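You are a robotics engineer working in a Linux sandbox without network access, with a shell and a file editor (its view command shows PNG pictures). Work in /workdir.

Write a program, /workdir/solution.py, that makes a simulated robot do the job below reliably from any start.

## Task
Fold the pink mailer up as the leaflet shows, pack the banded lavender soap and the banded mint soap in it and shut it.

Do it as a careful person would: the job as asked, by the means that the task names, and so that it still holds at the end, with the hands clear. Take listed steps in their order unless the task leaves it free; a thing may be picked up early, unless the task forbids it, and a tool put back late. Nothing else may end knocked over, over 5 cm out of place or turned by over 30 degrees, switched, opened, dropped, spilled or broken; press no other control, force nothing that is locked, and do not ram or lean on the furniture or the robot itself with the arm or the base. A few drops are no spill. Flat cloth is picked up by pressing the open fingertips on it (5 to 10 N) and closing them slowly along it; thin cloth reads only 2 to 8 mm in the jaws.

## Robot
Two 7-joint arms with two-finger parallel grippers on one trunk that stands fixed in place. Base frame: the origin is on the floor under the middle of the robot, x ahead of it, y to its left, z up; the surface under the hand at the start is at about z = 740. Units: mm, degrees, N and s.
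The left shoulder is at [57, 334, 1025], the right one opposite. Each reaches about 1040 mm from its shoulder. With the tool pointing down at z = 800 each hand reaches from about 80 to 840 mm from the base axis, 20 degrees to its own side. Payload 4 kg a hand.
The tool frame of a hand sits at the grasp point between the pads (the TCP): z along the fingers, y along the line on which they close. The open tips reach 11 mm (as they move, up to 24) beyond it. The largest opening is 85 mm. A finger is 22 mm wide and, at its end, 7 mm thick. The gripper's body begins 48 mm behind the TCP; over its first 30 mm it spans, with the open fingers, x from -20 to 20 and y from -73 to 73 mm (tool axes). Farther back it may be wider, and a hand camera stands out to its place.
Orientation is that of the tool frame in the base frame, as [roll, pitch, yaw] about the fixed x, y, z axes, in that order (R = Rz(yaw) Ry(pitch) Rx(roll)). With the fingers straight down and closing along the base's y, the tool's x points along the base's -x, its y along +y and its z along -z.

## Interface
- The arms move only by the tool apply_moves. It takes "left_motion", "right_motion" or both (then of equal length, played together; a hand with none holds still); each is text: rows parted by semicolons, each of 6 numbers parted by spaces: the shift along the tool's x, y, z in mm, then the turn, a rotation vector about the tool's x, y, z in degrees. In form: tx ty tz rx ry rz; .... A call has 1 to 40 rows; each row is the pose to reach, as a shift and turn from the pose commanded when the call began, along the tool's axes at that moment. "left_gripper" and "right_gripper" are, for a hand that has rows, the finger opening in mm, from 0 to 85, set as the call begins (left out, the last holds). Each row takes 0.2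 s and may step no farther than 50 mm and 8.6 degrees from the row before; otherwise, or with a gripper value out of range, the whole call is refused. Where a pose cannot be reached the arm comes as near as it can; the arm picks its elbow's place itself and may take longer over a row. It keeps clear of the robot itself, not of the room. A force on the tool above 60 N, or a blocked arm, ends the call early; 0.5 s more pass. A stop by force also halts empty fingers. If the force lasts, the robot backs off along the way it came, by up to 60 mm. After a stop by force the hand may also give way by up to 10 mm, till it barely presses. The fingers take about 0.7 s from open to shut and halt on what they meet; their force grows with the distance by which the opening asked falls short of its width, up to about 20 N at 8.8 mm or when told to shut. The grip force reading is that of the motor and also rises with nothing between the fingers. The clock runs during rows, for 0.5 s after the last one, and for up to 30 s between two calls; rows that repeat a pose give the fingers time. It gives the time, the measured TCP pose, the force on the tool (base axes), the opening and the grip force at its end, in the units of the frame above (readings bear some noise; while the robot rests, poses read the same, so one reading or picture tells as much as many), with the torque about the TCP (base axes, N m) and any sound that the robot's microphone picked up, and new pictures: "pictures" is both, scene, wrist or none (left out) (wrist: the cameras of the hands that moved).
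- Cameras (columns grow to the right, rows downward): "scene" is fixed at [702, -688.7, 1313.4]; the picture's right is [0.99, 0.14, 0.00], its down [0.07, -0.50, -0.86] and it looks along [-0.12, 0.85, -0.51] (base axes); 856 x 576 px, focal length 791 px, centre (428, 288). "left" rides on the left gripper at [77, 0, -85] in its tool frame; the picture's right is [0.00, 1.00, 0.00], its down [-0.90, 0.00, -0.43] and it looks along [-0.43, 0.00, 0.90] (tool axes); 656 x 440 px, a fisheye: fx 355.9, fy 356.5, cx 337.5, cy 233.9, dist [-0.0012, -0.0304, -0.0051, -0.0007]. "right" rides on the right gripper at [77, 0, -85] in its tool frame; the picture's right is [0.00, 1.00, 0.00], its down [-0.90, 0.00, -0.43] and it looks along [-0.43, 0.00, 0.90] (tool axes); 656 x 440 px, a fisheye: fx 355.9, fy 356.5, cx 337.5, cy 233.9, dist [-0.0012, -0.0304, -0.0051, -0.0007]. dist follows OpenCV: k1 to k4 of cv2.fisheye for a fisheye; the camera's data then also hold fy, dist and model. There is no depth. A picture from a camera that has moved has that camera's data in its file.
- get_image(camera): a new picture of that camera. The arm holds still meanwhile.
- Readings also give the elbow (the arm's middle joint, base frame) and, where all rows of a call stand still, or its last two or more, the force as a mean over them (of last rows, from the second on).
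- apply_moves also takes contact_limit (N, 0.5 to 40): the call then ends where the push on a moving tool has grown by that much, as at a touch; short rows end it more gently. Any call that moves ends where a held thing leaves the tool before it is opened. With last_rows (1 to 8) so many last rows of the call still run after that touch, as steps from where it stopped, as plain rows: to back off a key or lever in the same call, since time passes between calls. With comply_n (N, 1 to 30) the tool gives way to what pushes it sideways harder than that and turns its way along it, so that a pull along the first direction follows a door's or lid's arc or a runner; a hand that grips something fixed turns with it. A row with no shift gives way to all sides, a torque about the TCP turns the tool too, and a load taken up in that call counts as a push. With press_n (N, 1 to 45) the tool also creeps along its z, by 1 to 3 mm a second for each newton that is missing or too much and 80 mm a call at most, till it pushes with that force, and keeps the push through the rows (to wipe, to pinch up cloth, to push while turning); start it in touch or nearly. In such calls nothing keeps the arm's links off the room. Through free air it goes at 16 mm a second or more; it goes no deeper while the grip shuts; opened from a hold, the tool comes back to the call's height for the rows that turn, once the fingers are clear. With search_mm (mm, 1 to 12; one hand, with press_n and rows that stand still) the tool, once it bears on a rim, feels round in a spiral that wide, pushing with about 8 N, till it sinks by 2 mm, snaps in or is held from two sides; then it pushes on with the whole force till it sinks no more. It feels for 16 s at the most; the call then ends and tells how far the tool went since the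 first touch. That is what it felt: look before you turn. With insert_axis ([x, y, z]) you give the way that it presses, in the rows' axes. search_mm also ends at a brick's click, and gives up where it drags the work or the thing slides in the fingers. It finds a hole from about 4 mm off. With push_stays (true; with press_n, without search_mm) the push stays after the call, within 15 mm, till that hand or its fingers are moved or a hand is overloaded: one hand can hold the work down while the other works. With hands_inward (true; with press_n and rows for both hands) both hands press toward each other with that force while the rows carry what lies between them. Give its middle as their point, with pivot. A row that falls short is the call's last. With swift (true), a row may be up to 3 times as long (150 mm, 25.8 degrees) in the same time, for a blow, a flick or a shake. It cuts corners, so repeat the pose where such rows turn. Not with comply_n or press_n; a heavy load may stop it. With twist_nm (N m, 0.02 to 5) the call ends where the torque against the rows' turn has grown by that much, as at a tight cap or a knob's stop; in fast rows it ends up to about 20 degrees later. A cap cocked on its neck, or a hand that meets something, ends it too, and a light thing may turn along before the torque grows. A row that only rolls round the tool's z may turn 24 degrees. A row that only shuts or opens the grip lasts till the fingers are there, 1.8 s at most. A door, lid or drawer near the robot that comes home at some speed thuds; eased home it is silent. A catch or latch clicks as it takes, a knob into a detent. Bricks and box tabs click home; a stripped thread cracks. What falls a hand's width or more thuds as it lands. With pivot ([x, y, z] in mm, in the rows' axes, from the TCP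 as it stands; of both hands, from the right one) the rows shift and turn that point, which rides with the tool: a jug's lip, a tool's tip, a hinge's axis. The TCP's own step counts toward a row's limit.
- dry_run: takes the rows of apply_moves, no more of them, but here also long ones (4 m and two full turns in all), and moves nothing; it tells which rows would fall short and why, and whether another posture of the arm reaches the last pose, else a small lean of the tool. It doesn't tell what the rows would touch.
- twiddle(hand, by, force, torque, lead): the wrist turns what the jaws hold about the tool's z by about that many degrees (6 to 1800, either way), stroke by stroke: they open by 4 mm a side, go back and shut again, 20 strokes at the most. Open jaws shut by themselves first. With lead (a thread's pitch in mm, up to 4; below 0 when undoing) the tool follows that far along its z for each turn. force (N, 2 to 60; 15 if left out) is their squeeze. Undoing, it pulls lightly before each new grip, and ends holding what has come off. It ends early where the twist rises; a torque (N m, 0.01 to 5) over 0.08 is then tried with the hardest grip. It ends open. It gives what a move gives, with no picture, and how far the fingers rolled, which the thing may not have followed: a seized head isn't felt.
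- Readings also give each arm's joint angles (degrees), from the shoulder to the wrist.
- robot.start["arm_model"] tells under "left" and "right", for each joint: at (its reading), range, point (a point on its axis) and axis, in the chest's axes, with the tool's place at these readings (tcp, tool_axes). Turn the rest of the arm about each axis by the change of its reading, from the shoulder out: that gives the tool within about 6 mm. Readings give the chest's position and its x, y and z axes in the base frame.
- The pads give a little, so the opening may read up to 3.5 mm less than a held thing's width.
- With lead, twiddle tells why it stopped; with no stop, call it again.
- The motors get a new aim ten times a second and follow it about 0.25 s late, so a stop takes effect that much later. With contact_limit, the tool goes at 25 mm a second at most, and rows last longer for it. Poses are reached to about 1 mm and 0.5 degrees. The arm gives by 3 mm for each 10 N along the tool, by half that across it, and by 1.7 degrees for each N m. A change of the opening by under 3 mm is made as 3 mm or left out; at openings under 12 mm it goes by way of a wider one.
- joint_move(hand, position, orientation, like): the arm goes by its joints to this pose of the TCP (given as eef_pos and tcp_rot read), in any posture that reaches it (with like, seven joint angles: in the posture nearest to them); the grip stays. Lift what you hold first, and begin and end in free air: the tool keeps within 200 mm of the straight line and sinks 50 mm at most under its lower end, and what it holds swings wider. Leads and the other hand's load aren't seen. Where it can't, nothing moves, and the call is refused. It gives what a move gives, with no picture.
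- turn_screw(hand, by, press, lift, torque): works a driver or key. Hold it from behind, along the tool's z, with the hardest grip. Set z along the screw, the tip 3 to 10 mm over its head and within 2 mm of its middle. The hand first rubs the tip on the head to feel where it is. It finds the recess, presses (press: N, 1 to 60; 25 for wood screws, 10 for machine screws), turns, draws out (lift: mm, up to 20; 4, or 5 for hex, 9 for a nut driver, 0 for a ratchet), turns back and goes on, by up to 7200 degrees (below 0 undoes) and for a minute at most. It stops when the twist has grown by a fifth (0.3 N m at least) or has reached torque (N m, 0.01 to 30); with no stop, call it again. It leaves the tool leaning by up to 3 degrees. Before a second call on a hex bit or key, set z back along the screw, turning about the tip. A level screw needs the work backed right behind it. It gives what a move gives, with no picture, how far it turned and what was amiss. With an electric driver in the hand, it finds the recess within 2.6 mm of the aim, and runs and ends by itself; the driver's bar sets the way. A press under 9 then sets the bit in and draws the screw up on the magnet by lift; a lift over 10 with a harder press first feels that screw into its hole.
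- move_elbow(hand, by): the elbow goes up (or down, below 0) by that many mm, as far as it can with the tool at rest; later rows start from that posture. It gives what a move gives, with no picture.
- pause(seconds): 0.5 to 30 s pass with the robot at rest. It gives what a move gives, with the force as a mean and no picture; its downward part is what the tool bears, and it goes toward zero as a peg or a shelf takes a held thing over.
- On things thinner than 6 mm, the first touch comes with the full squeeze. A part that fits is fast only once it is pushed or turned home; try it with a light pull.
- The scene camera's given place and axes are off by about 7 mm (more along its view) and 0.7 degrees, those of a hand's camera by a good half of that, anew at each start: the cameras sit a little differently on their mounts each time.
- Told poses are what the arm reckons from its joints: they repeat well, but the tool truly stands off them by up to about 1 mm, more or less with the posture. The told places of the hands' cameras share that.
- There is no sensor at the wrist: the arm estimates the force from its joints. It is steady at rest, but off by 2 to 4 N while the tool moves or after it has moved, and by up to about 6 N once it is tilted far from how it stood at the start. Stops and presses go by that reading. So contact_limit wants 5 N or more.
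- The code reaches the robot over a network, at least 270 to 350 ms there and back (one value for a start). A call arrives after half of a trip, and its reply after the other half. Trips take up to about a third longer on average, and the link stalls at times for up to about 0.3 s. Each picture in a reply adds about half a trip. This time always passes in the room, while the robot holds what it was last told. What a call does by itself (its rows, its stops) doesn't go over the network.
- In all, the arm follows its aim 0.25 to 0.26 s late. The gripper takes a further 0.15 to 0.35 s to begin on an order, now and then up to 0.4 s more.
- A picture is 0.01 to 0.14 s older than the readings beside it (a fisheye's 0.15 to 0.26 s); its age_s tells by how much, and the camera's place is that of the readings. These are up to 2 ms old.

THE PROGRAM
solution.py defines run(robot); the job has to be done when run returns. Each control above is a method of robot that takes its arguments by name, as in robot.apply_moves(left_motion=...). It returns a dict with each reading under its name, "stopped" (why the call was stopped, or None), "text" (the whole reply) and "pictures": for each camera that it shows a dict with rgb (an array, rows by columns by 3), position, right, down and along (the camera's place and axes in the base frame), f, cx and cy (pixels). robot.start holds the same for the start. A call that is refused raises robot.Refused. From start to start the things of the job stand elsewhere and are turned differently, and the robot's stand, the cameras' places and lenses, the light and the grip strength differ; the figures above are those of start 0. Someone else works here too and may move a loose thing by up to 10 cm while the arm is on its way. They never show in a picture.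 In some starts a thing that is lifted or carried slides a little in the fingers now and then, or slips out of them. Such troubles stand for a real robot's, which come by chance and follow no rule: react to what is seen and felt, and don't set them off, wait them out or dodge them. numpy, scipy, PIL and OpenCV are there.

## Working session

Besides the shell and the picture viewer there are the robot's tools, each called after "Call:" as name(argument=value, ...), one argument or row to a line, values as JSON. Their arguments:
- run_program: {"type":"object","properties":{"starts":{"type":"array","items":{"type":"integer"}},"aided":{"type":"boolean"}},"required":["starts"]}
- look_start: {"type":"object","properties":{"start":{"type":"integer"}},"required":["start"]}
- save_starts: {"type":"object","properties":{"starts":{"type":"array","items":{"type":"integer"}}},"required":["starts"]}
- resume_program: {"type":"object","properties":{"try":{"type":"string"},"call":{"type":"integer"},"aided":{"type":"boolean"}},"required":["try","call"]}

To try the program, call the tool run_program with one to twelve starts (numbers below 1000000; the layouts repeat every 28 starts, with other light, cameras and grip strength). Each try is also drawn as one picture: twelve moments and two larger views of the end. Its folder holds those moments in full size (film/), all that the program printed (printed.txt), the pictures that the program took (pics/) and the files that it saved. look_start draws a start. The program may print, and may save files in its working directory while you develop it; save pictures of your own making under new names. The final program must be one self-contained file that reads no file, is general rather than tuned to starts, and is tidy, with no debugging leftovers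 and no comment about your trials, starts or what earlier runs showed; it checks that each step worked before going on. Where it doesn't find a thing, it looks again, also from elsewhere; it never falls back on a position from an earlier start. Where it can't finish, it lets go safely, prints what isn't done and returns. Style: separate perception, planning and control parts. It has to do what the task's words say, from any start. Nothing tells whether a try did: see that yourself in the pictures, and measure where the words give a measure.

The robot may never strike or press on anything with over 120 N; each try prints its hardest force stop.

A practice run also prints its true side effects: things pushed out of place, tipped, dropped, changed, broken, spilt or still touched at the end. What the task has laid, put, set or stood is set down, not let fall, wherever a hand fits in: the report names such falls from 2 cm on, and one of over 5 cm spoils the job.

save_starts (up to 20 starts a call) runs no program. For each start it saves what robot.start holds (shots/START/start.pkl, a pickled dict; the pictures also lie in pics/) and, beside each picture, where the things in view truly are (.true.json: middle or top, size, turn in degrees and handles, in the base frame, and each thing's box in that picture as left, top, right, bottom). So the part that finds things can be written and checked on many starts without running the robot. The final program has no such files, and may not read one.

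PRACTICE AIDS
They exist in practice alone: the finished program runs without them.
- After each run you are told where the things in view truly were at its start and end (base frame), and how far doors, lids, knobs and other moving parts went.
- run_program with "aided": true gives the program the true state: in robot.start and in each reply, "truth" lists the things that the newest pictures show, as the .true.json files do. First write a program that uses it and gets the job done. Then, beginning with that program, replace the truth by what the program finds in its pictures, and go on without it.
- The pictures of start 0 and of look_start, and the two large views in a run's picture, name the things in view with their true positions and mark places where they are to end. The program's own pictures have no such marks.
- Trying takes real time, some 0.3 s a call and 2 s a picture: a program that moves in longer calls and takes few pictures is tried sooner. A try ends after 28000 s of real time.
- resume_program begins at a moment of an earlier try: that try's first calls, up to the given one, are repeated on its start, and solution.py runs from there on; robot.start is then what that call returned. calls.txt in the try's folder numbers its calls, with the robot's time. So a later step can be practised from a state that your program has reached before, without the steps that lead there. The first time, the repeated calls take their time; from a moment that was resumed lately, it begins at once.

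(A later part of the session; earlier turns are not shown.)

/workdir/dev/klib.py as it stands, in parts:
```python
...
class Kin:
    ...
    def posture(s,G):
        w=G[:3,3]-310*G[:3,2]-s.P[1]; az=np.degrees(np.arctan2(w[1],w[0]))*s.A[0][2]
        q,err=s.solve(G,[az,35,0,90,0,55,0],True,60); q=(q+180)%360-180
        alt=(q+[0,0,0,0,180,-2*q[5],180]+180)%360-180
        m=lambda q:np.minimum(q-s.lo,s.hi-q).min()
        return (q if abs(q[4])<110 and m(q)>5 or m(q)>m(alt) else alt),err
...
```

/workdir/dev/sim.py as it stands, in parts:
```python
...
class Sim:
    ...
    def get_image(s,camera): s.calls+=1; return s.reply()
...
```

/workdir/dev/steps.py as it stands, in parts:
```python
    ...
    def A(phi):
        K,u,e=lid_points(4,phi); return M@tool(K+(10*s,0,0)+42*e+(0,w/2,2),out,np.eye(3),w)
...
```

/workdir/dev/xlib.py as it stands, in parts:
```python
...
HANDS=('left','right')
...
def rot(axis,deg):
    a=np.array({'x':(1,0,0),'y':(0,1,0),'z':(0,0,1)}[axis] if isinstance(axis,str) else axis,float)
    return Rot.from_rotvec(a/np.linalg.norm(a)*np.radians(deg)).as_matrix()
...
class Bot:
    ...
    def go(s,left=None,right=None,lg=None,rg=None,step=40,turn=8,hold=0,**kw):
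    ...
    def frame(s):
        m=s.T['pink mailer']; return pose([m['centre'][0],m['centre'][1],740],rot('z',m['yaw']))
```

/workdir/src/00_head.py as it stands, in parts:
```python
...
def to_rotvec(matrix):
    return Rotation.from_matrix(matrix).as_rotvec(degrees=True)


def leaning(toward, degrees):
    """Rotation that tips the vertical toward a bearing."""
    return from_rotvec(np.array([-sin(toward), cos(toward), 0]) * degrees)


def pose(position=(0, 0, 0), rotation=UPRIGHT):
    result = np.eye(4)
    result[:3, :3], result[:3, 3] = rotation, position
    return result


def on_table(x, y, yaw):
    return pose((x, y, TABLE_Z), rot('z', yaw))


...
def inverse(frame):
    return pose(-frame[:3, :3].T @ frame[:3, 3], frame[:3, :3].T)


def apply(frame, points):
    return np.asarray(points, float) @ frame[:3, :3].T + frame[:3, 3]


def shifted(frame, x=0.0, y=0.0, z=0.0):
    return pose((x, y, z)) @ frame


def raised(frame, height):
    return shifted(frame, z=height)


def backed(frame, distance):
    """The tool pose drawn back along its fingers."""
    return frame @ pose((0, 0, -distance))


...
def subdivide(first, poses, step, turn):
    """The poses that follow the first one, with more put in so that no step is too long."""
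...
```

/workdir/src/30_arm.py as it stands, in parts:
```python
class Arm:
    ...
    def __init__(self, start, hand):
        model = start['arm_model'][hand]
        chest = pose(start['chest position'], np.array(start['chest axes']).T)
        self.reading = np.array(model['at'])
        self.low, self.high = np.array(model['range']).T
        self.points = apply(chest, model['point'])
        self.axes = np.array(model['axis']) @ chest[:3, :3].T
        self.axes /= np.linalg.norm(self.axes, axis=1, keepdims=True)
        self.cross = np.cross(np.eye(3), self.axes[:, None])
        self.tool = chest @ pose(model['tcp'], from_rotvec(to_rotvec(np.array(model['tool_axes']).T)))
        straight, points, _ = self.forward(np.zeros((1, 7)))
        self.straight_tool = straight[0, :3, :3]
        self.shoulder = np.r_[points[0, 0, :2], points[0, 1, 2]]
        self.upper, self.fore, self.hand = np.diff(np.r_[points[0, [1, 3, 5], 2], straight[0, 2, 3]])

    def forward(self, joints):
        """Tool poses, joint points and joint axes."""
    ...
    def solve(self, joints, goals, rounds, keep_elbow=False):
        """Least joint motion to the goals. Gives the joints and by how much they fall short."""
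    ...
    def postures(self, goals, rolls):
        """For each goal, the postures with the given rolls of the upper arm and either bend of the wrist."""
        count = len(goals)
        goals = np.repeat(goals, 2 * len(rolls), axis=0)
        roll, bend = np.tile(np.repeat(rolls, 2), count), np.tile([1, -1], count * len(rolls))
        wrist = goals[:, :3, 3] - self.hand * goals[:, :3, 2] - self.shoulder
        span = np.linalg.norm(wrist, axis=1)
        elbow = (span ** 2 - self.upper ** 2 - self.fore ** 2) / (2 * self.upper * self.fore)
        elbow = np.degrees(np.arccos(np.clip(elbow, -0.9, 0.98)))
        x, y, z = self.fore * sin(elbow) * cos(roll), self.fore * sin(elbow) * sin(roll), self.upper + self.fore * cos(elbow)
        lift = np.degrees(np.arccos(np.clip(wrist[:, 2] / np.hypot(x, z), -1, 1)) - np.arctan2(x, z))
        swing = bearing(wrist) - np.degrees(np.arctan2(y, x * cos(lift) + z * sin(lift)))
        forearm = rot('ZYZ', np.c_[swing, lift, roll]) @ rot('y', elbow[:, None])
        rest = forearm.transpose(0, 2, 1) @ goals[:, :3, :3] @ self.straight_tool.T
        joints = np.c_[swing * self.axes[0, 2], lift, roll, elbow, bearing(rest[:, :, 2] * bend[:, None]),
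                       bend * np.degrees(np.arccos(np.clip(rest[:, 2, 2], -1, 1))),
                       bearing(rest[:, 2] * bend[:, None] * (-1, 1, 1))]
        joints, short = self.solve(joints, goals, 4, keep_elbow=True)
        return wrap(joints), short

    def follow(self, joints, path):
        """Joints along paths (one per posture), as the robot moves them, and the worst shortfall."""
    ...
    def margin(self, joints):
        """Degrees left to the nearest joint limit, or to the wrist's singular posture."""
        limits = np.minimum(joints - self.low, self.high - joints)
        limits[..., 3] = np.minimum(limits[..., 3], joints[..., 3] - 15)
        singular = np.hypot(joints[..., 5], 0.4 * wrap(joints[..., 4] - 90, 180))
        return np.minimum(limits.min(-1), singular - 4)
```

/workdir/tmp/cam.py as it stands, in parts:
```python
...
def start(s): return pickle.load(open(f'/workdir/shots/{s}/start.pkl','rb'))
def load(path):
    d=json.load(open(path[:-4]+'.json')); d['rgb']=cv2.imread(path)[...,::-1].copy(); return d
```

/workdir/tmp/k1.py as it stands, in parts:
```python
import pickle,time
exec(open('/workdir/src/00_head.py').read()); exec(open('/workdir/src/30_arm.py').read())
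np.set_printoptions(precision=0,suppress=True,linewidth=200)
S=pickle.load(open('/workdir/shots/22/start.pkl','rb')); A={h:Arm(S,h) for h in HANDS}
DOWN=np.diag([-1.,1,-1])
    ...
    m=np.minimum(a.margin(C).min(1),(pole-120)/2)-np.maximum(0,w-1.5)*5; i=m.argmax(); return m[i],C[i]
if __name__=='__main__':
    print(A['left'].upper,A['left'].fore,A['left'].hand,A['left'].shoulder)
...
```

```bash
cd /workdir; cat > src/10_hand.py <<'E'

def fingertip_reach(width):
    """How far the fingertips stand beyond the TCP at an opening."""
    return np.sqrt(57.5 ** 2 - (width / 2 - 5.5) ** 2) - 33


def tool(point, camera, lean=UPRIGHT, width=0, offset=(0, 0, 0)):
    """Tool pose whose fingertips (their middle, plus an offset along the tool's axes) are at a point.

    The hand points down with its camera toward a bearing, and is then tipped by the lean.
    """
    tip = np.array(offset, float) + (0, 0, fingertip_reach(width))
    return pose(point, lean @ rot('z', camera) @ np.diag([1.0, -1, -1])) @ pose(-tip)


def finger_outline(width):
    """Points along the outer edges of both fingers, in the tool's frame."""
    back = np.arange(100.0)
    y = width / 2 + np.interp(back, [0, 37, 38, 48, 75, 88], [7.5, 7.5, 20, 31, 55 - width / 4, 64 - width / 2])
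    x = np.interp(back, [37, 38, 70, 72], [11, 14, 14, 19])
    return np.vstack([np.c_[i * x, j * y, fingertip_reach(width) - back] for i in (1, -1) for j in (1, -1)])


def touching(hand_pose, point, normal, counts=None, width=0, outline=None):
    """The pose shifted along a panel's normal till the fingers just touch it; counts picks the points that can."""
    points = apply(hand_pose, finger_outline(width) if outline is None else outline)
    if counts:
        points = points[counts(points)]
    return pose(normal * (CARD / 2 - ((points - point) @ normal).min())) @ hand_pose


def mirrored(hand_pose):
    return np.diag([-1, 1, 1, 1]) @ hand_pose @ np.diag([1, -1, 1, 1])

E
cat > src/05_card.py <<'E'

CARD = 3.0           # thickness; the creases lie in its middle
HALF_DEPTH = 54.0    # from the middle of the base to the front and the back crease
HALF_WIDTH = 88.0    # and to the side creases
WALL = 65.0
LID = 104.5
RIM = 68.2           # top of a finished side wall
SOAP = (78.0, 50.0, 19.0)

E
cat > src/40_strokes.py <<'E'

# Hand paths are written for the right hand in the mailer's frame; the left hand plays their mirror image.
# A crease keeps about 0.6 of the angle that it was bent to, so each is bent well past a right angle.

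STIFFNESS = 2.8  # N per mm with which the arm gives along the tool


@dataclass
class Move:
    """Tool poses that are played in one go."""
    poses: list
    width: float = None  # opening of the jaws, set as the move begins
    settle: int = 0      # rows at rest after the last pose
    dwell: float = 0     # seconds to stay there
    step: float = 40     # longest row
    push: float = 0      # force with which the hand should then bear down


def poses_of(moves, hand, frame=np.eye(4)):
    return [frame @ (mirrored(p) if hand == 'left' else p) for move in moves for p in move.poses]


class Hold:
    """Fingertips pressed down on the card."""

    def __init__(self, touch, width, force, hover=25):
        heights = (5, 1, -2, -6, -force / STIFFNESS - 1.5)
        self.touch = touch
        self.down = [Move([raised(touch, hover)], width),
                     Move([raised(touch, z) for z in heights], settle=1, step=25, push=force)]
        self.up = [Move([raised(touch, 10), raised(touch, hover)])]

    @classmethod
    def on_blank(cls, x, y, lean, camera, width=0, force=30, hover=25):
        touch = tool((x, y, 0), camera, leaning(0, lean), width)
        return cls(raised(touch, CARD - apply(touch, finger_outline(width))[:, 2].min()), width, force, hover)


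class Edge:
    """Finger poses at the free edge of a flat panel: X runs outward from its crease, Y along it."""

    def __init__(self, x, y, outward, length, width, camera_inward):
        self.frame = pose((x, y, 0), rot('z', outward))
        self.length, self.width = length, width
        self.facing = 1 if camera_inward else -1
        self.half = width / 2 + 7.5

    def finger(self, X, Z, which=0, up=0, yaw=0, roll=0, pitch=0, Y=0):
        """Puts a finger's inner side, up from its tip, at (X, Z); which is the finger at +Y or -Y."""
        lean = rot('y', pitch) @ rot('z', yaw) @ rot('x', roll)
        offset = (11 * self.facing, self.facing * which * self.half, -up)
        return self.frame @ tool((X, Y + which * self.half, Z), 90 + 90 * self.facing, lean, self.width, offset)

    def pry(self, lead, squeeze, rise, curl=0.0):
        """One finger lifts the edge by friction while the other stays low and then takes it on its face.

        Gives the moves and the hand's roll at their end.
        """
        yaw, X = 6 * lead, self.length

        def roll(height):
            return lead * np.degrees(np.arcsin(height / 2 / self.half))

        def spun(hand_pose, which):
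            pivot = np.array([X - squeeze - curl * rise ** 2, which * self.half, rise])
            return self.frame @ pose(pivot, rot('z', -yaw)) @ pose(-pivot) @ inverse(self.frame) @ hand_pose

        meet = [self.finger(X + gap, z, lead, yaw=yaw) for gap, z in ((8, 8), (4, -0.5), (-squeeze, -0.5))]
        lift = [self.finger(X - squeeze - curl * z * z, z - 0.5, lead, yaw=yaw, roll=roll(z)) for z in (rise / 2, rise)]
        lift.append(spun(lift[-1], lead))
        lift.append(spun(lift[-1], -lead))
        return [Move([self.finger(X + 8, 20)], self.width), Move(meet, step=6), Move(lift)], roll(rise)

    def push(self, angle, up=12, deeper=0):
        """Both fingers behind the panel when it stands at an angle."""
        radius = self.length - deeper - (up if angle > 90 else 0)
        return self.finger(radius * cos(angle) + 1.5 * sin(angle), 1.5 + radius * sin(angle) - 1.5 * cos(angle),
                           up=0 if angle > 90 else up)


class FrontWall:
    """Lifts the wall while the other hand holds close by, then creases it while that hand holds farther off."""

    name = 'front wall'

    def __init__(self):
        edge = Edge(35, -HALF_DEPTH, -90, 64.5, 20, camera_inward=False)
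        self.lift, roll = edge.pry(-1, squeeze=8, rise=8, curl=1 / 130)
        path = [edge.finger(edge.length * cos(a) + 1.5 * sin(a) - 8, 1.5 + edge.length * sin(a) - 1.5 * cos(a),
                            1, 7, 6 * left, roll * left) for a, left in ((11, 0.75), (17, 0.5), (23, 0.25), (30, 0))]
        path += [edge.push(a, 7 + (a - 30) / 12, 7 * (90 - a) / 60) for a in np.linspace(37, 88, 8)]
        self.lift.append(Move(path + [edge.push(a) for a in np.linspace(88, 30, 5)]))
        self.crease = [Move([edge.push(a) for a in np.linspace(30, 150, 12)], settle=1, dwell=2),
                       Move([edge.push(a) for a in np.linspace(150, 65, 8)] + [edge.finger(48, 85)])]
        self.holds = Hold.on_blank(-25, 5, 45, 90), Hold.on_blank(35, 25, 40, 90, force=25)


class BackWall:
    """Gets under the tuck flap's side edge, raises wall and lid as one, then creases the wall low down."""

    name = 'back wall'

    def __init__(self):
        edge = Edge(0, 243, 0, 71.5, 12, camera_inward=True)
        self.lift, roll = edge.pry(1, squeeze=4, rise=7)
        under = [edge.finger(edge.length - inward, 176 * sin(a), -1, up, -6 * left, roll * left, pitch,
                             Y=HALF_DEPTH + 176 * cos(a) - 243 + edge.half)
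                 for a, up, pitch, left, inward in ((3.5, 5, 8, 0.7, 4), (5, 5, 22, 0.3, 3.5), (7, 8, 37, 0, 2.5),
                                                    (10, 16, 48, 0, 0))]
        self.lift += [Move(under), Move([self.behind(a) for a in (12, 20, 30, 40, 50, 60, 70, 60, 48, 37, 25)], 0)]
        over = [self.behind(*row) for row in (
            (100, 183, 58, 48, 15), (110, 175, 55, 45, 28), (115, 140, 50, 42, 32), (120, 105, 45, 36, 35, 4),
            (126, 75, 40, 28, 35, 2), (134, 55, 30, 20, 30, 0), (141, 50, 10, 12, 0, 0), (150, 48, 5, 10, 0, 0),
            (157, 48, 5, 10, 0, 0))]
        back = over[::-1] + [self.behind(a) for a in (90, 80, 70)]
        self.crease = [Move([self.behind(a) for a in np.linspace(40, 90, 6)] + over, settle=1, dwell=14),
                       Move(back + [shifted(back[-1], 70, 10, 10)])]
        self.holds = Hold.on_blank(-10, 8, 30, 0, hover=80), Hold.on_blank(168, 0, 20, 0, width=70, hover=80)

    @staticmethod
    def behind(angle, height=186, x=60, lean=50, toward=0, bend=6):
        """Fingers behind the wall at its angle, at a distance up from its crease; the lid bends on a little."""
        top = np.array([0, HALF_DEPTH + WALL * cos(angle), 1.5 + WALL * sin(angle)])
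        along = np.array([0, cos(angle + bend), sin(angle + bend)])
        normal = np.array([0, sin(angle + bend), -cos(angle + bend)])
        hand = tool(top + (x, 0, 0) + (height - WALL) * along, 180, leaning(toward, lean))
        return touching(hand, top, normal, lambda p: p[:, 0] < (71.5 if angle < 105 else 135))


class Pinch:
    """Holds the box by its front wall, which also sets that wall upright."""

    def __init__(self):
        def at(y):
            return tool((28, y, 16), 0, leaning(0, 18), CARD)

        self.grip = at(-HALF_DEPTH)
        self.close = [Move([backed(at(-60), 75)], 34), Move([backed(at(-59), 35), self.grip], step=20),
                      Move([self.grip], 0, settle=3)]
        self.down = [Move([raised(self.grip, -4)])]
        self.up = [Move([self.grip], 26, settle=2), Move([backed(self.grip, 30), backed(self.grip, 85)])]


def fold_ear(end):
    """Folds the ear of the back wall (end 1) or the front wall (end -1) in."""
    wall = 85 if end > 0 else 90
    up, inward = np.array([0, end * cos(wall), sin(wall)]), np.array([0, -end * sin(wall), cos(wall)])
    root, out = np.array([85, HALF_DEPTH * end, 1.5]), np.array([1, 0, 0])

    def behind(angle):
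        along, normal = cos(angle) * out + sin(angle) * inward, sin(angle) * out - cos(angle) * inward
        lean = np.interp(angle, [45, 130], [42, 32]) if end > 0 else 30
        toward = np.interp(angle, [0, 110], [0, -50 if end > 0 else 15])
        hand = tool(root + 34 * along + 24 * up, toward, leaning(toward, lean))
        return touching(hand, root, normal, lambda p: ((p - root) @ along < 52) & ((p - root) @ up < WALL))

    path = [behind(a) for a in np.linspace(-5, 162 if end > 0 else 146, 14)]
    return [Move([backed(behind(-30), 85)], 0), Move([behind(-30)] + path, settle=1, dwell=4),
            Move(path[-2:4:-1] + [backed(path[5], 85)])]


def right_back_wall():
    """Pushes the flat wing forward: a back wall that leans out props the side wall open with its ear."""
    def at(x, y):
        return tool((x, y, 112), 0, leaning(0, 50))

    return [Move([at(170, 135)], 0), Move([at(100, 135), at(100, 79), at(100, 59)], settle=2, step=15),
            Move([at(100, 100), at(190, 100)])]


class SideWall:
    """Raises the side flap, rolls its inner wall over between the jaws and presses its tabs home."""

    def __init__(self):
        edge = Edge(HALF_WIDTH, 0, 0, 134, 12, camera_inward=True)
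        self.lift, roll = edge.pry(1, squeeze=4, rise=7)
        under = [edge.finger(edge.length * cos(a) - inward, edge.length * sin(a), -1, up, -6 * left, roll * left, pitch)
                 for a, up, pitch, left, inward in ((4.5, 5, 8, 0.7, 4), (7, 5, 20, 0.3, 3.5), (11, 8, 32, 0, 3),
                                                    (17, 14, 40, 0, 2))]
        self.lift.append(Move(under))
        rise = [self.behind(a, 12, d, 40, 180) for a, d in ((22, 50), (32, 46), (42, 42), (52, 38), (62, 35), (72, 33))]
        rise += [self.behind(80, 12, 33, 32, 180), self.behind(84, 12, 33, 30, 135, 8), self.behind(84, 12, 33, 30, 90, 15)]
        wide = 44
        over = [self.behind(91, bend, 34 - bend / 22, 25, 90, 15, wide) for bend in (15, 30, 45, 60, 75, 90)]
        over += [self.astride(42, wide, 18, 91), self.astride(34, wide, 9), self.astride(26, wide), self.astride(20, wide)]
        self.roll = [Move(rise, 0),
                     Move([self.behind(84, 12, 33, 30, 90, 15, wide * k) for k in (0.3, 0.6, 0.9, 1)], wide), Move(over)]
        shut = self.astride(20, 10)
        self.close = [Move([self.astride(20, 24)], 24, settle=2), Move([shut], 0, settle=3),
                      Move([shut], 24, settle=2), Move([backed(shut, 75)])]

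        def above(z):
            return tool((83, 4, z), 90, rot('x', 15), offset=(11, 0, 0))

        self.seat = [Move([above(88)], 0, settle=2), Move([above(z) for z in (76, 71, 67, 63, 59)], settle=2),
                     Move([above(70), above(100)])]
        self.leave = [Move([shifted(above(140), 40, -30)])]

    @staticmethod
    def behind(angle, bend, distance, lean, camera, tilt=0, width=0):
        """The inner finger on the inner wall, at a distance from the wall top, which is bent over by so much."""
        def ray(degrees):
            return np.array([cos(degrees), 0, sin(degrees)])

        top = np.array([HALF_WIDTH, 0, 1.5]) + 65.2 * ray(angle) + 6.9 * ray(angle + bend / 2)
        along, outline = ray(angle + bend), finger_outline(width)
        hand = tool(top + distance * along, camera, rot('x', tilt) @ leaning(0, lean), width,
                    (0, -width / 2 - 3.75 if width else 0, 0))
        return touching(hand, top, ray(angle + bend - 90), lambda p: (p - top) @ along < 63,
                        outline=outline[outline[:, 1] < 0] if width else outline)

    @staticmethod
    def astride(z, width, lean=0, x=89.5):
        """Jaws around the double wall, the outer finger against it."""
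        return tool((x, 0, z), 90, rot('x', 15) @ leaning(0, lean), width, (0, width / 2, 0))


def hold_on_rim():
    """Holds the box by the outer edge of a finished side wall, clear of the lid's way."""
    hold = Hold(tool((89.6, -22, RIM), 0, leaning(0, 15), 24, (-3, 0, 0)), 24, 18)
    away = shifted(hold.touch, 60, -20, 70)
    hold.down.insert(0, Move([away], 24))
    hold.up.append(Move([away]))
    return hold


def fold_wing():
    def behind(angle):
        root = np.array([77, HALF_DEPTH + np.interp(angle, [70, 130], [0, 13]), 104])
        along, normal = np.array([cos(angle), -sin(angle), 0]), np.array([sin(angle), cos(angle), 0])
        toward = np.interp(angle, [0, 120], [0, -55])
        hand = tool(root + 40 * along, toward, leaning(toward, 40))
        return touching(hand, root, normal, lambda p: ((p - root) @ along < 56) & (p[:, 2] < 150))

    path = [behind(a) for a in np.linspace(-5, 168, 15)]
    return [Move([backed(behind(-35), 90)], 0), Move([behind(-35)] + path, settle=1, dwell=6),
            Move(path[-2:5:-1] + [backed(path[6], 85)])]


class Lid:
    """Creases the tuck flap, then carries lid and flap down between two fingertips."""

    WIDTH = 48

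    def __init__(self):
        bend = [self.gripping(-8 * k, 88 * k) for k in np.linspace(0, 1, 12)]
        self.grip = [Move([shifted(self.gripping(0, 0, 85), y=14)], 85),
                     Move([shifted(self.gripping(0, 0, d), y=14) for d in (45, 14)], step=25),
                     Move([self.gripping(0, 0)], 0, settle=4)]
        self.crease = [Move(bend, settle=1, dwell=5), Move(bend[-2:5:-1]), Move([self.gripping(0, 48)], 30, settle=2),
                       Move([self.gripping(0, 48, 50), self.gripping(0, 48, 90)])]
        down = [self.on_flap(a) for a in (45, 55, 65, 75, 85, 95)]
        carry = [self.astride(a, np.interp(a, [6, 40], [108, 114]), (a - 6) * 40 / 58) for a in np.linspace(6, 64, 11)]
        corner, along, _ = self.corner(64, 114)
        tips = apply(carry[-1], [(0, side * self.WIDTH / 2, fingertip_reach(self.WIDTH)) for side in (1, -1)])
        behind = (corner - tips[tips[:, 1].argmax()]) @ along
        free = [self.on_lid(a, lean, behind) for a, lean in ((64, 30), (65, 20), (67, 10), (70, 0))]
        self.tuck = [Move([raised(down[0], 45)], self.WIDTH), Move(down + carry[:1], step=15), Move(carry[1:]), Move(free)]
        self.press = [Move([self.on_lid(a, 0, behind) for a in (75, 80, 85, 90, 93)], settle=1, dwell=15),
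                      Move([self.on_lid(a, 0, behind) for a in (90, 87, 84, 80, 70)] + [raised(free[-1], 60)])]

    @staticmethod
    def corner(lid, flap):
        """The flap's crease, and the directions along the lid toward it and along the flap from it."""
        along_lid, along_flap = (np.array([0, -sin(a), cos(a)]) for a in (lid, lid + flap))
        return np.array([10, HALF_DEPTH, 1.5 + WALL]) + LID * along_lid, along_lid, along_flap

    def gripping(self, lid, flap, distance=14):
        corner, _, along = self.corner(lid, flap)
        return tool(corner + distance * along, 0, rot('x', lid + flap), CARD)

    def on_flap(self, flap):
        corner, _, along = self.corner(4, flap)
        return tool(corner + 42 * along + (0, self.WIDTH / 2, 2), 0, width=self.WIDTH)

    def astride(self, lid, flap, lean):
        """The rear fingertip on the lid and the front one on the flap."""
        corner, *directions = self.corner(lid, flap)
        normals = np.array([(d[2], -d[1]) for d in directions])
        half = rot('x', lean)[1:, 1] * self.WIDTH / 2
        middle = np.linalg.solve(normals, (normals * [corner[1:] - half, corner[1:] + half]).sum(1) + CARD / 2)
        return tool((corner[0], *middle), 0, rot('x', lean), self.WIDTH)

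    def on_lid(self, lid, lean, behind):
        corner, along, _ = self.corner(lid, 90)
        tip = corner - behind * along + CARD / 2 * np.array([0, along[2], -along[1]])
        return tool(tip - rot('x', lean)[:, 1] * self.WIDTH / 2, 0, rot('x', lean), self.WIDTH)


class SoapGrip:
    """Takes a soap across its width (in its frame, y along it) and lays it beside the middle of the box.

    The hand is tipped toward -y, so that its camera looks straight down and later clears the lid.
    In the box it leans toward the middle as well, or the wide part of the fingers would meet the side wall.
    """

    def __init__(self, tilt, camera):
        grip = tool((0, 0, 7.5), camera, rot('x', tilt), SOAP[1])
        self.hover = [Move([raised(grip, 110)], 80)]
        self.take = [Move([raised(grip, z) for z in (40, 20, 8, 3)]), Move([grip], 0, settle=3), Move([raised(grip, 30)])]
        laid = pose((-7, 0, CARD + 0.5), rot('y', 15)) @ pose((-SOAP[1] / 2, 0, 0)) @ grip
        self.lower = [Move([raised(laid, 85)]), Move([raised(laid, z) for z in (60, 35, 15, 5, 0)])]
        self.let_go = [Move([laid], 60, settle=3), Move([backed(laid, 120)], step=25)]

E
cat > src/60_control.py <<'E'

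# ========================================================================================= control


class Trouble(Exception):
    """A step didn't go as it should."""


class Hands:
    """Moves the hands through absolute poses and keeps the robot's last readings."""

    def __init__(self, robot):
        self.robot, self.reading = robot, robot.start
        self.commanded = {hand: self.measured(hand) for hand in HANDS}
        self.aim = dict(self.commanded)
        self.width = {hand: round(self.reading[hand + '_grip_width']) for hand in HANDS}
        self.heard = ''

    def measured(self, hand):
        return pose(self.reading[hand + '_eef_pos'], rot('xyz', self.reading[hand + '_tcp_rot']))

    def joints(self, hand):
        return np.array(self.reading[hand + '_joint angles'])

    def opening(self, hand):
        return self.reading[hand + '_grip_width']

    def give(self, hand):
        """How far the hand is pushed off its aim."""
        return self.measured(hand)[:3, 3] - self.aim[hand][:3, 3]

    def call(self, control, **arguments):
        try:
            self.reading = getattr(self.robot, control)(**arguments)
        except self.robot.Refused as refusal:
            raise Trouble(f'the robot refused a move: {refusal}') from refusal
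        self.heard += self.reading.get('heard') or ''
        if self.reading['stopped']:
            self.commanded = {hand: self.measured(hand) for hand in HANDS}
        return self.reading['stopped']

    def move(self, hand, poses, width=None, settle=0, step=40, carrying=False):
        """Takes a hand through poses in the base frame, while the other keeps its place and its push."""
        rows = subdivide(self.aim[hand], poses, step, 8) + poses[-1:] * settle
        interruptions = 0
        while rows:
            rows = subdivide(self.commanded[hand], rows[:1], 45, 8) + rows[1:]
            batch, rows = rows[:40], rows[40:]
            arguments = {hand + '_motion': self.rows_text(hand, batch)}
            if width not in (None, self.width[hand]):
                arguments[hand + '_gripper'] = self.width[hand] = width
            other = OTHER[hand]
            if self.commanded[other] is not self.aim[other]:
                arguments[other + '_motion'] = self.rows_text(other, [self.aim[other]] * len(batch))
            self.commanded.update({hand: batch[-1], other: self.aim[other]})
            stopped = self.call('apply_moves', **arguments)
            self.aim[hand] = self.commanded[hand]
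            if 'out of reach' in self.reading['text']:
                self.aim[hand] = self.commanded[hand] = self.measured(hand)
                raise Trouble(f'the {hand} hand fell short of a pose')
            if stopped:
                interruptions += 1
                if carrying or 'left the tool' not in stopped or interruptions > 3:
                    self.aim = dict(self.commanded)
                    raise Trouble(stopped)
                rows = batch[int(stopped.split('row ')[1].split()[0]) - 1:] + rows

    def rows_text(self, hand, poses):
        changes = [inverse(self.commanded[hand]) @ p for p in poses]
        return '; '.join(' '.join(f'{v:.3f}' for v in (*c[:3, 3], *to_rotvec(c[:3, :3]))) for c in changes)

    def play(self, hand, moves, frame, carrying=False):
        for move in moves:
            self.move(hand, poses_of([move], hand, frame), move.width, move.settle, move.step, carrying)
            if move.push:
                missing = move.push / STIFFNESS - self.give(hand)[2]
                if missing > 6:
                    raise Trouble(f'the {hand} hand found nothing to press on')
                if missing > 1.5:
                    self.move(hand, [raised(self.aim[hand], -missing)])
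            if move.dwell:
                self.call('pause', seconds=move.dwell)

    def swing(self, hand, goal, joints):
        """Goes by the joints, through free air, to a pose in a given posture."""
        self.aim[hand] = self.commanded[hand] = goal
        stopped = self.call('joint_move', hand=hand, position=goal[:3, 3].tolist(), like=joints.tolist(),
                            orientation=Rotation.from_matrix(goal[:3, :3]).as_euler('xyz', degrees=True).tolist())
        if stopped:
            self.aim = dict(self.commanded)
            raise Trouble(stopped)

    def picture(self, camera):
        return self.robot.get_image(camera=camera)['pictures'][camera]

E
cat > tmp/k2.py <<'E'
import pickle,time,sys
for f in('00_head','05_card','10_hand','30_arm','40_strokes'): exec(open('/workdir/src/%s.py'%f).read())
np.set_printoptions(precision=0,suppress=True,linewidth=200)
S=pickle.load(open('/workdir/shots/22/start.pkl','rb')); A={h:Arm(S,h) for h in HANDS}
def score(h,moves,frames):
    P=poses_of(moves,h); P=[raised(P[0],40)]+P; keep=[P[0]]
    for p in P[1:]:
        d=inverse(keep[-1])@p
        if np.linalg.norm(d[:3,3])>35 or np.linalg.norm(to_rotvec(d[:3,:3]))>12: keep.append(p)
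    P=np.array([keep[0]]+subdivide(keep[0],keep[1:]+P[-1:],70,22)); a=A[h]; W=frames[:,None]@P
    rolls=np.array([-60,-30,0,30,60.]); q,e=a.postures(W[:,0],rolls); C,w=a.follow(q,np.repeat(W,10,0))
    m=a.margin(C).min(1)-np.maximum(0,w-3)*2; return m.reshape(-1,10).max(1)
fw,bw,pi,sw,lid,rim,sg=FrontWall(),BackWall(),Pinch(),SideWall(),Lid(),hold_on_rim(),SoapGrip(22,90)
hp=lambda o:sum([k.down+k.up for k in o.holds],[])
ops={'front':(fw.lift+fw.crease,hp(fw)),'back':(bw.lift+bw.crease,hp(bw))}
single={'pinch':pi.close+pi.up,'earB':fold_ear(1),'earF':fold_ear(-1),'nudge':right_back_wall(),'side':sw.lift+sw.roll+sw.close+sw.seat,'rim':rim.down,'wing':fold_wing()}
either={'lid':lid.grip+lid.crease+lid.tuck+lid.press,'soap':sg.lower+sg.let_go}
def table(places):
    F=np.array([on_table(*p) for p in places]); R={}
    for n,(w,k) in ops.items(): R[n]=np.max([np.minimum(score(h,w,F),score(OTHER[h],k,F)) for h in HANDS],0)
    for n,m in single.items(): R[n]=np.min([score(h,m,F) for h in HANDS],0)
    for n,m in either.items(): R[n]=np.max([score(h,m,F) for h in HANDS],0)
    return R
if __name__=='__main__':
    places=[(x,y,-90+d) for y in(0,100) for x in(380,430,480,530,580) for d in(0,20,-20) if y or d>=0]+[(x,y,w) for x,y in((350,-330),(420,-330),(480,-330),(350,-400)) for w in(-90,-110,-130)]
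    t=time.time(); R=table(places); print(time.time()-t); print(' '*17,' '.join('%5s'%n for n in R))
    for i,p in enumerate(places): print('%17s'%str(p),' '.join('%5.0f'%max(R[n][i],-99) for n in R))
E
python3 tmp/k2.py
```

```text
0.8806440830230713
                  front  back pinch  earB  earF nudge  side   rim  wing   lid  soap
    (380, 0, -90)     3    15   -70   -70   -57   -36   -99   -99   -99    13    16
    (380, 0, -70)    14   -99   -99   -24   -50   -99   -99   -99   -89    15    24
    (430, 0, -90)    14   -96   -45   -99   -28   -99   -99   -99   -99    16    21
    (430, 0, -70)    19   -99   -99   -99    -9   -99   -99   -99   -99    18    28
    (480, 0, -90)    23   -99   -70   -99    14   -99   -99   -99   -99    12    27
    (480, 0, -70)    26   -99   -99   -99     2   -99   -99   -99   -99    18    33
    (530, 0, -90)    32   -99   -92   -99   -18   -99   -99   -99   -99     8    33
    (530, 0, -70)    32   -99   -99   -99    10   -99   -99   -99   -99    12    39
    (580, 0, -90)    39   -99   -99   -99   -99   -99   -99   -99   -99   -45    35
    (580, 0, -70)    41   -99   -99   -99    18   -99   -99   -99   -99   -30    46
  (380, 100, -90)    16    16     9   -46    -5   -99   -42   -86   -99    17     3
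  (380, 100, -70)     3   -99   -99   -99   -56   -99   -99   -99   -99    -6    25
 (380, 100, -110)   -42     8    17   -25   -40   -20   -32    19   -60    15     3
  (430, 100, -90)    26    13    18   -99     3   -99   -35   -99   -99    13     9
  (430, 100, -70)    12   -99   -99   -99   -15   -99   -99   -99   -99    13    30
 (430, 100, -110)   -61    16    26   -11    -2     0   -14    24   -53    15    10
  (480, 100, -90)    32   -40    18   -45    12   -99   -12   -99   -99    -1    19
  (480, 100, -70)    20   -99   -99   -99    -8   -99   -99   -99   -99    16    35
 (480, 100, -110)   -78    28    30    -2    10    16     2    31   -47    12    17
  (530, 100, -90)    42   -59    19   -99   -99   -99   -38   -93   -99     2    34
  (530, 100, -70)    30   -99   -99   -99   -49   -99   -99   -99   -99    11    40
 (530, 100, -110)    17    -2    34   -14    -7   -46     7    39   -99   -30    26
  (580, 100, -90)    41   -96     9   -99   -99   -99   -88   -98   -99     7    37
  (580, 100, -70)    39   -99   -99   -99   -99   -99   -99   -99   -99     7    45
 (580, 100, -110)    25   -80    39   -57    -2   -99    14    40   -99   -14    32
 (350, -330, -90)   -25   -99     6     3    13    21    -5    18    -0   -99    43
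(350, -330, -110)   -48   -99    -3   -11    -3    33   -71     7   -15   -99    49
(350, -330, -130)   -48   -99   -99   -52   -61   -99   -99   -17   -83   -99    45
 (420, -330, -90)    -0   -99    17     3    21     5     1    29     2   -99    35
(420, -330, -110)    -5   -99   -16    -1     4    14   -85    14    -8   -99    44
(420, -330, -130)   -30   -99   -99   -99   -18   -99   -99   -99   -99   -90    47
 (480, -330, -90)    10   -99    27    14    29   -99    14    38   -39   -99    25
(480, -330, -110)     6   -99   -99   -22    11   -69   -99   -27   -51   -99    35
(480, -330, -130)   -79   -99   -99   -99   -91   -99   -99   -99   -99   -58    37
 (350, -400, -90)    -9   -99    14    12    24    11     5    26   -22   -99    13
(350, -400, -110)   -21   -99     4     1     9    24   -32    16    -4   -99    29
(350, -400, -130)   -35   -99   -16   -99    -8   -99   -77     5   -99   -99    35
```

```bash
cd /workdir; python3 - <<'E'
s=open('src/30_arm.py').read()
s=s.replace("straight, points, _ = self.forward(np.zeros((1, 7)))\n","straight, points, axes = self.forward(np.zeros((1, 7)))\n        self.senses = np.sign(axes[0].sum(1))\n")
s=s.replace("joints = np.c_[swing * self.axes[0, 2], lift,","joints = np.c_[swing, lift,")
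s=s.replace("self.solve(joints, goals, 4, keep_elbow=True)","self.solve(joints * self.senses, goals, 4, keep_elbow=True)")
open('src/30_arm.py','w').write(s)
E
python3 tmp/k2.py
```

```text
0.9757552146911621
                  front  back pinch  earB  earF nudge  side   rim  wing   lid  soap
    (380, 0, -90)    10    16    17    -4    -3    31   -47    19    -1    13    16
    (380, 0, -70)    14     4    14   -24   -50     8   -71     9   -32    15    24
    (430, 0, -90)    17    25    24     6     5    41   -12    27     6    16    21
    (430, 0, -70)    19    16    20   -14    -9    17   -30    16    -6    18    28
    (480, 0, -90)    24     5    33    15    14    48    -2    35    13    12    27
    (480, 0, -70)    26    24    26    -5     2    21   -14    23     2    18    33
    (530, 0, -90)    32   -48    40    24    23    50    16    44    21     8    33
    (530, 0, -70)    32    24    34     5    10   -24     3    31     9    12    39
    (580, 0, -90)    39   -99    45    27    31    35    28    51    20   -45    35
    (580, 0, -70)    41   -99    43   -99    18   -99    16    39   -70   -30    46
  (380, 100, -90)    16    21     9    -6    -5    32   -42    15   -13    17    32
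  (380, 100, -70)     3     7     4   -29   -56    13   -54     5   -56     5    26
 (380, 100, -110)    30     7    17   -13    -1     5   -32    19    -4    15    41
  (430, 100, -90)    26    30    18     3     3    40   -35    23    -1    12    36
  (430, 100, -70)    12    17    12   -12   -15    21   -27    13   -14    13    30
 (430, 100, -110)    35    18    26    -6     6    15   -14    24     3    15    45
  (480, 100, -90)    34    25    26    13    12    50    -3    33     8    -0    41
  (480, 100, -70)    20    27    20    -2    -2    20   -16    20    -0    16    34
 (480, 100, -110)    39    28    35     1    11    16     2    31     7    12    49
  (530, 100, -90)    42   -59    35    21    22    43    14    42    17     2    43
  (530, 100, -70)    30    31    28     6     7   -32   -15    28    -0    11    39
 (530, 100, -110)    43    -2    45    10    18   -46     7    39     7   -28    50
  (580, 100, -90)    42   -96    44    21    31    26    26    51    19     7    44
  (580, 100, -70)    39   -19    36   -54    16   -99     9    37   -85     7    44
 (580, 100, -110)    41   -69    52   -57    25   -99    15    43   -74   -14    50
 (350, -330, -90)    23    13     7     3    13    29    -2    18     1   -99    43
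(350, -330, -110)    12     4    -2    -9    -3    38   -50     8   -15   -99    49
(350, -330, -130)    -1    -1   -10   -52   -23   -99   -83    -3   -83   -99    45
 (420, -330, -90)    15    22    18     3    21    23     9    29     2   -99    35
(420, -330, -110)    14    18     9     1     4    14   -12    18    -4   -99    44
(420, -330, -130)     8     1     2   -99   -14   -99   -66     7   -99   -83    47
 (480, -330, -90)    10    -9    29    16    30    14    20    40    -3   -91    25
(480, -330, -110)     6    12    20   -22    12   -69    -2    28   -51   -99    35
(480, -330, -130)   -79   -66    12   -99   -91   -99   -56   -16   -99    -4    37
 (350, -400, -90)    -9    18    14    12    24    16     5    26   -22   -99    13
(350, -400, -110)   -21    12     5     1     9    24    -6    16    -2   -99    29
(350, -400, -130)   -47   -34    -4   -99    -8   -99   -54     6   -99   -99    35
```

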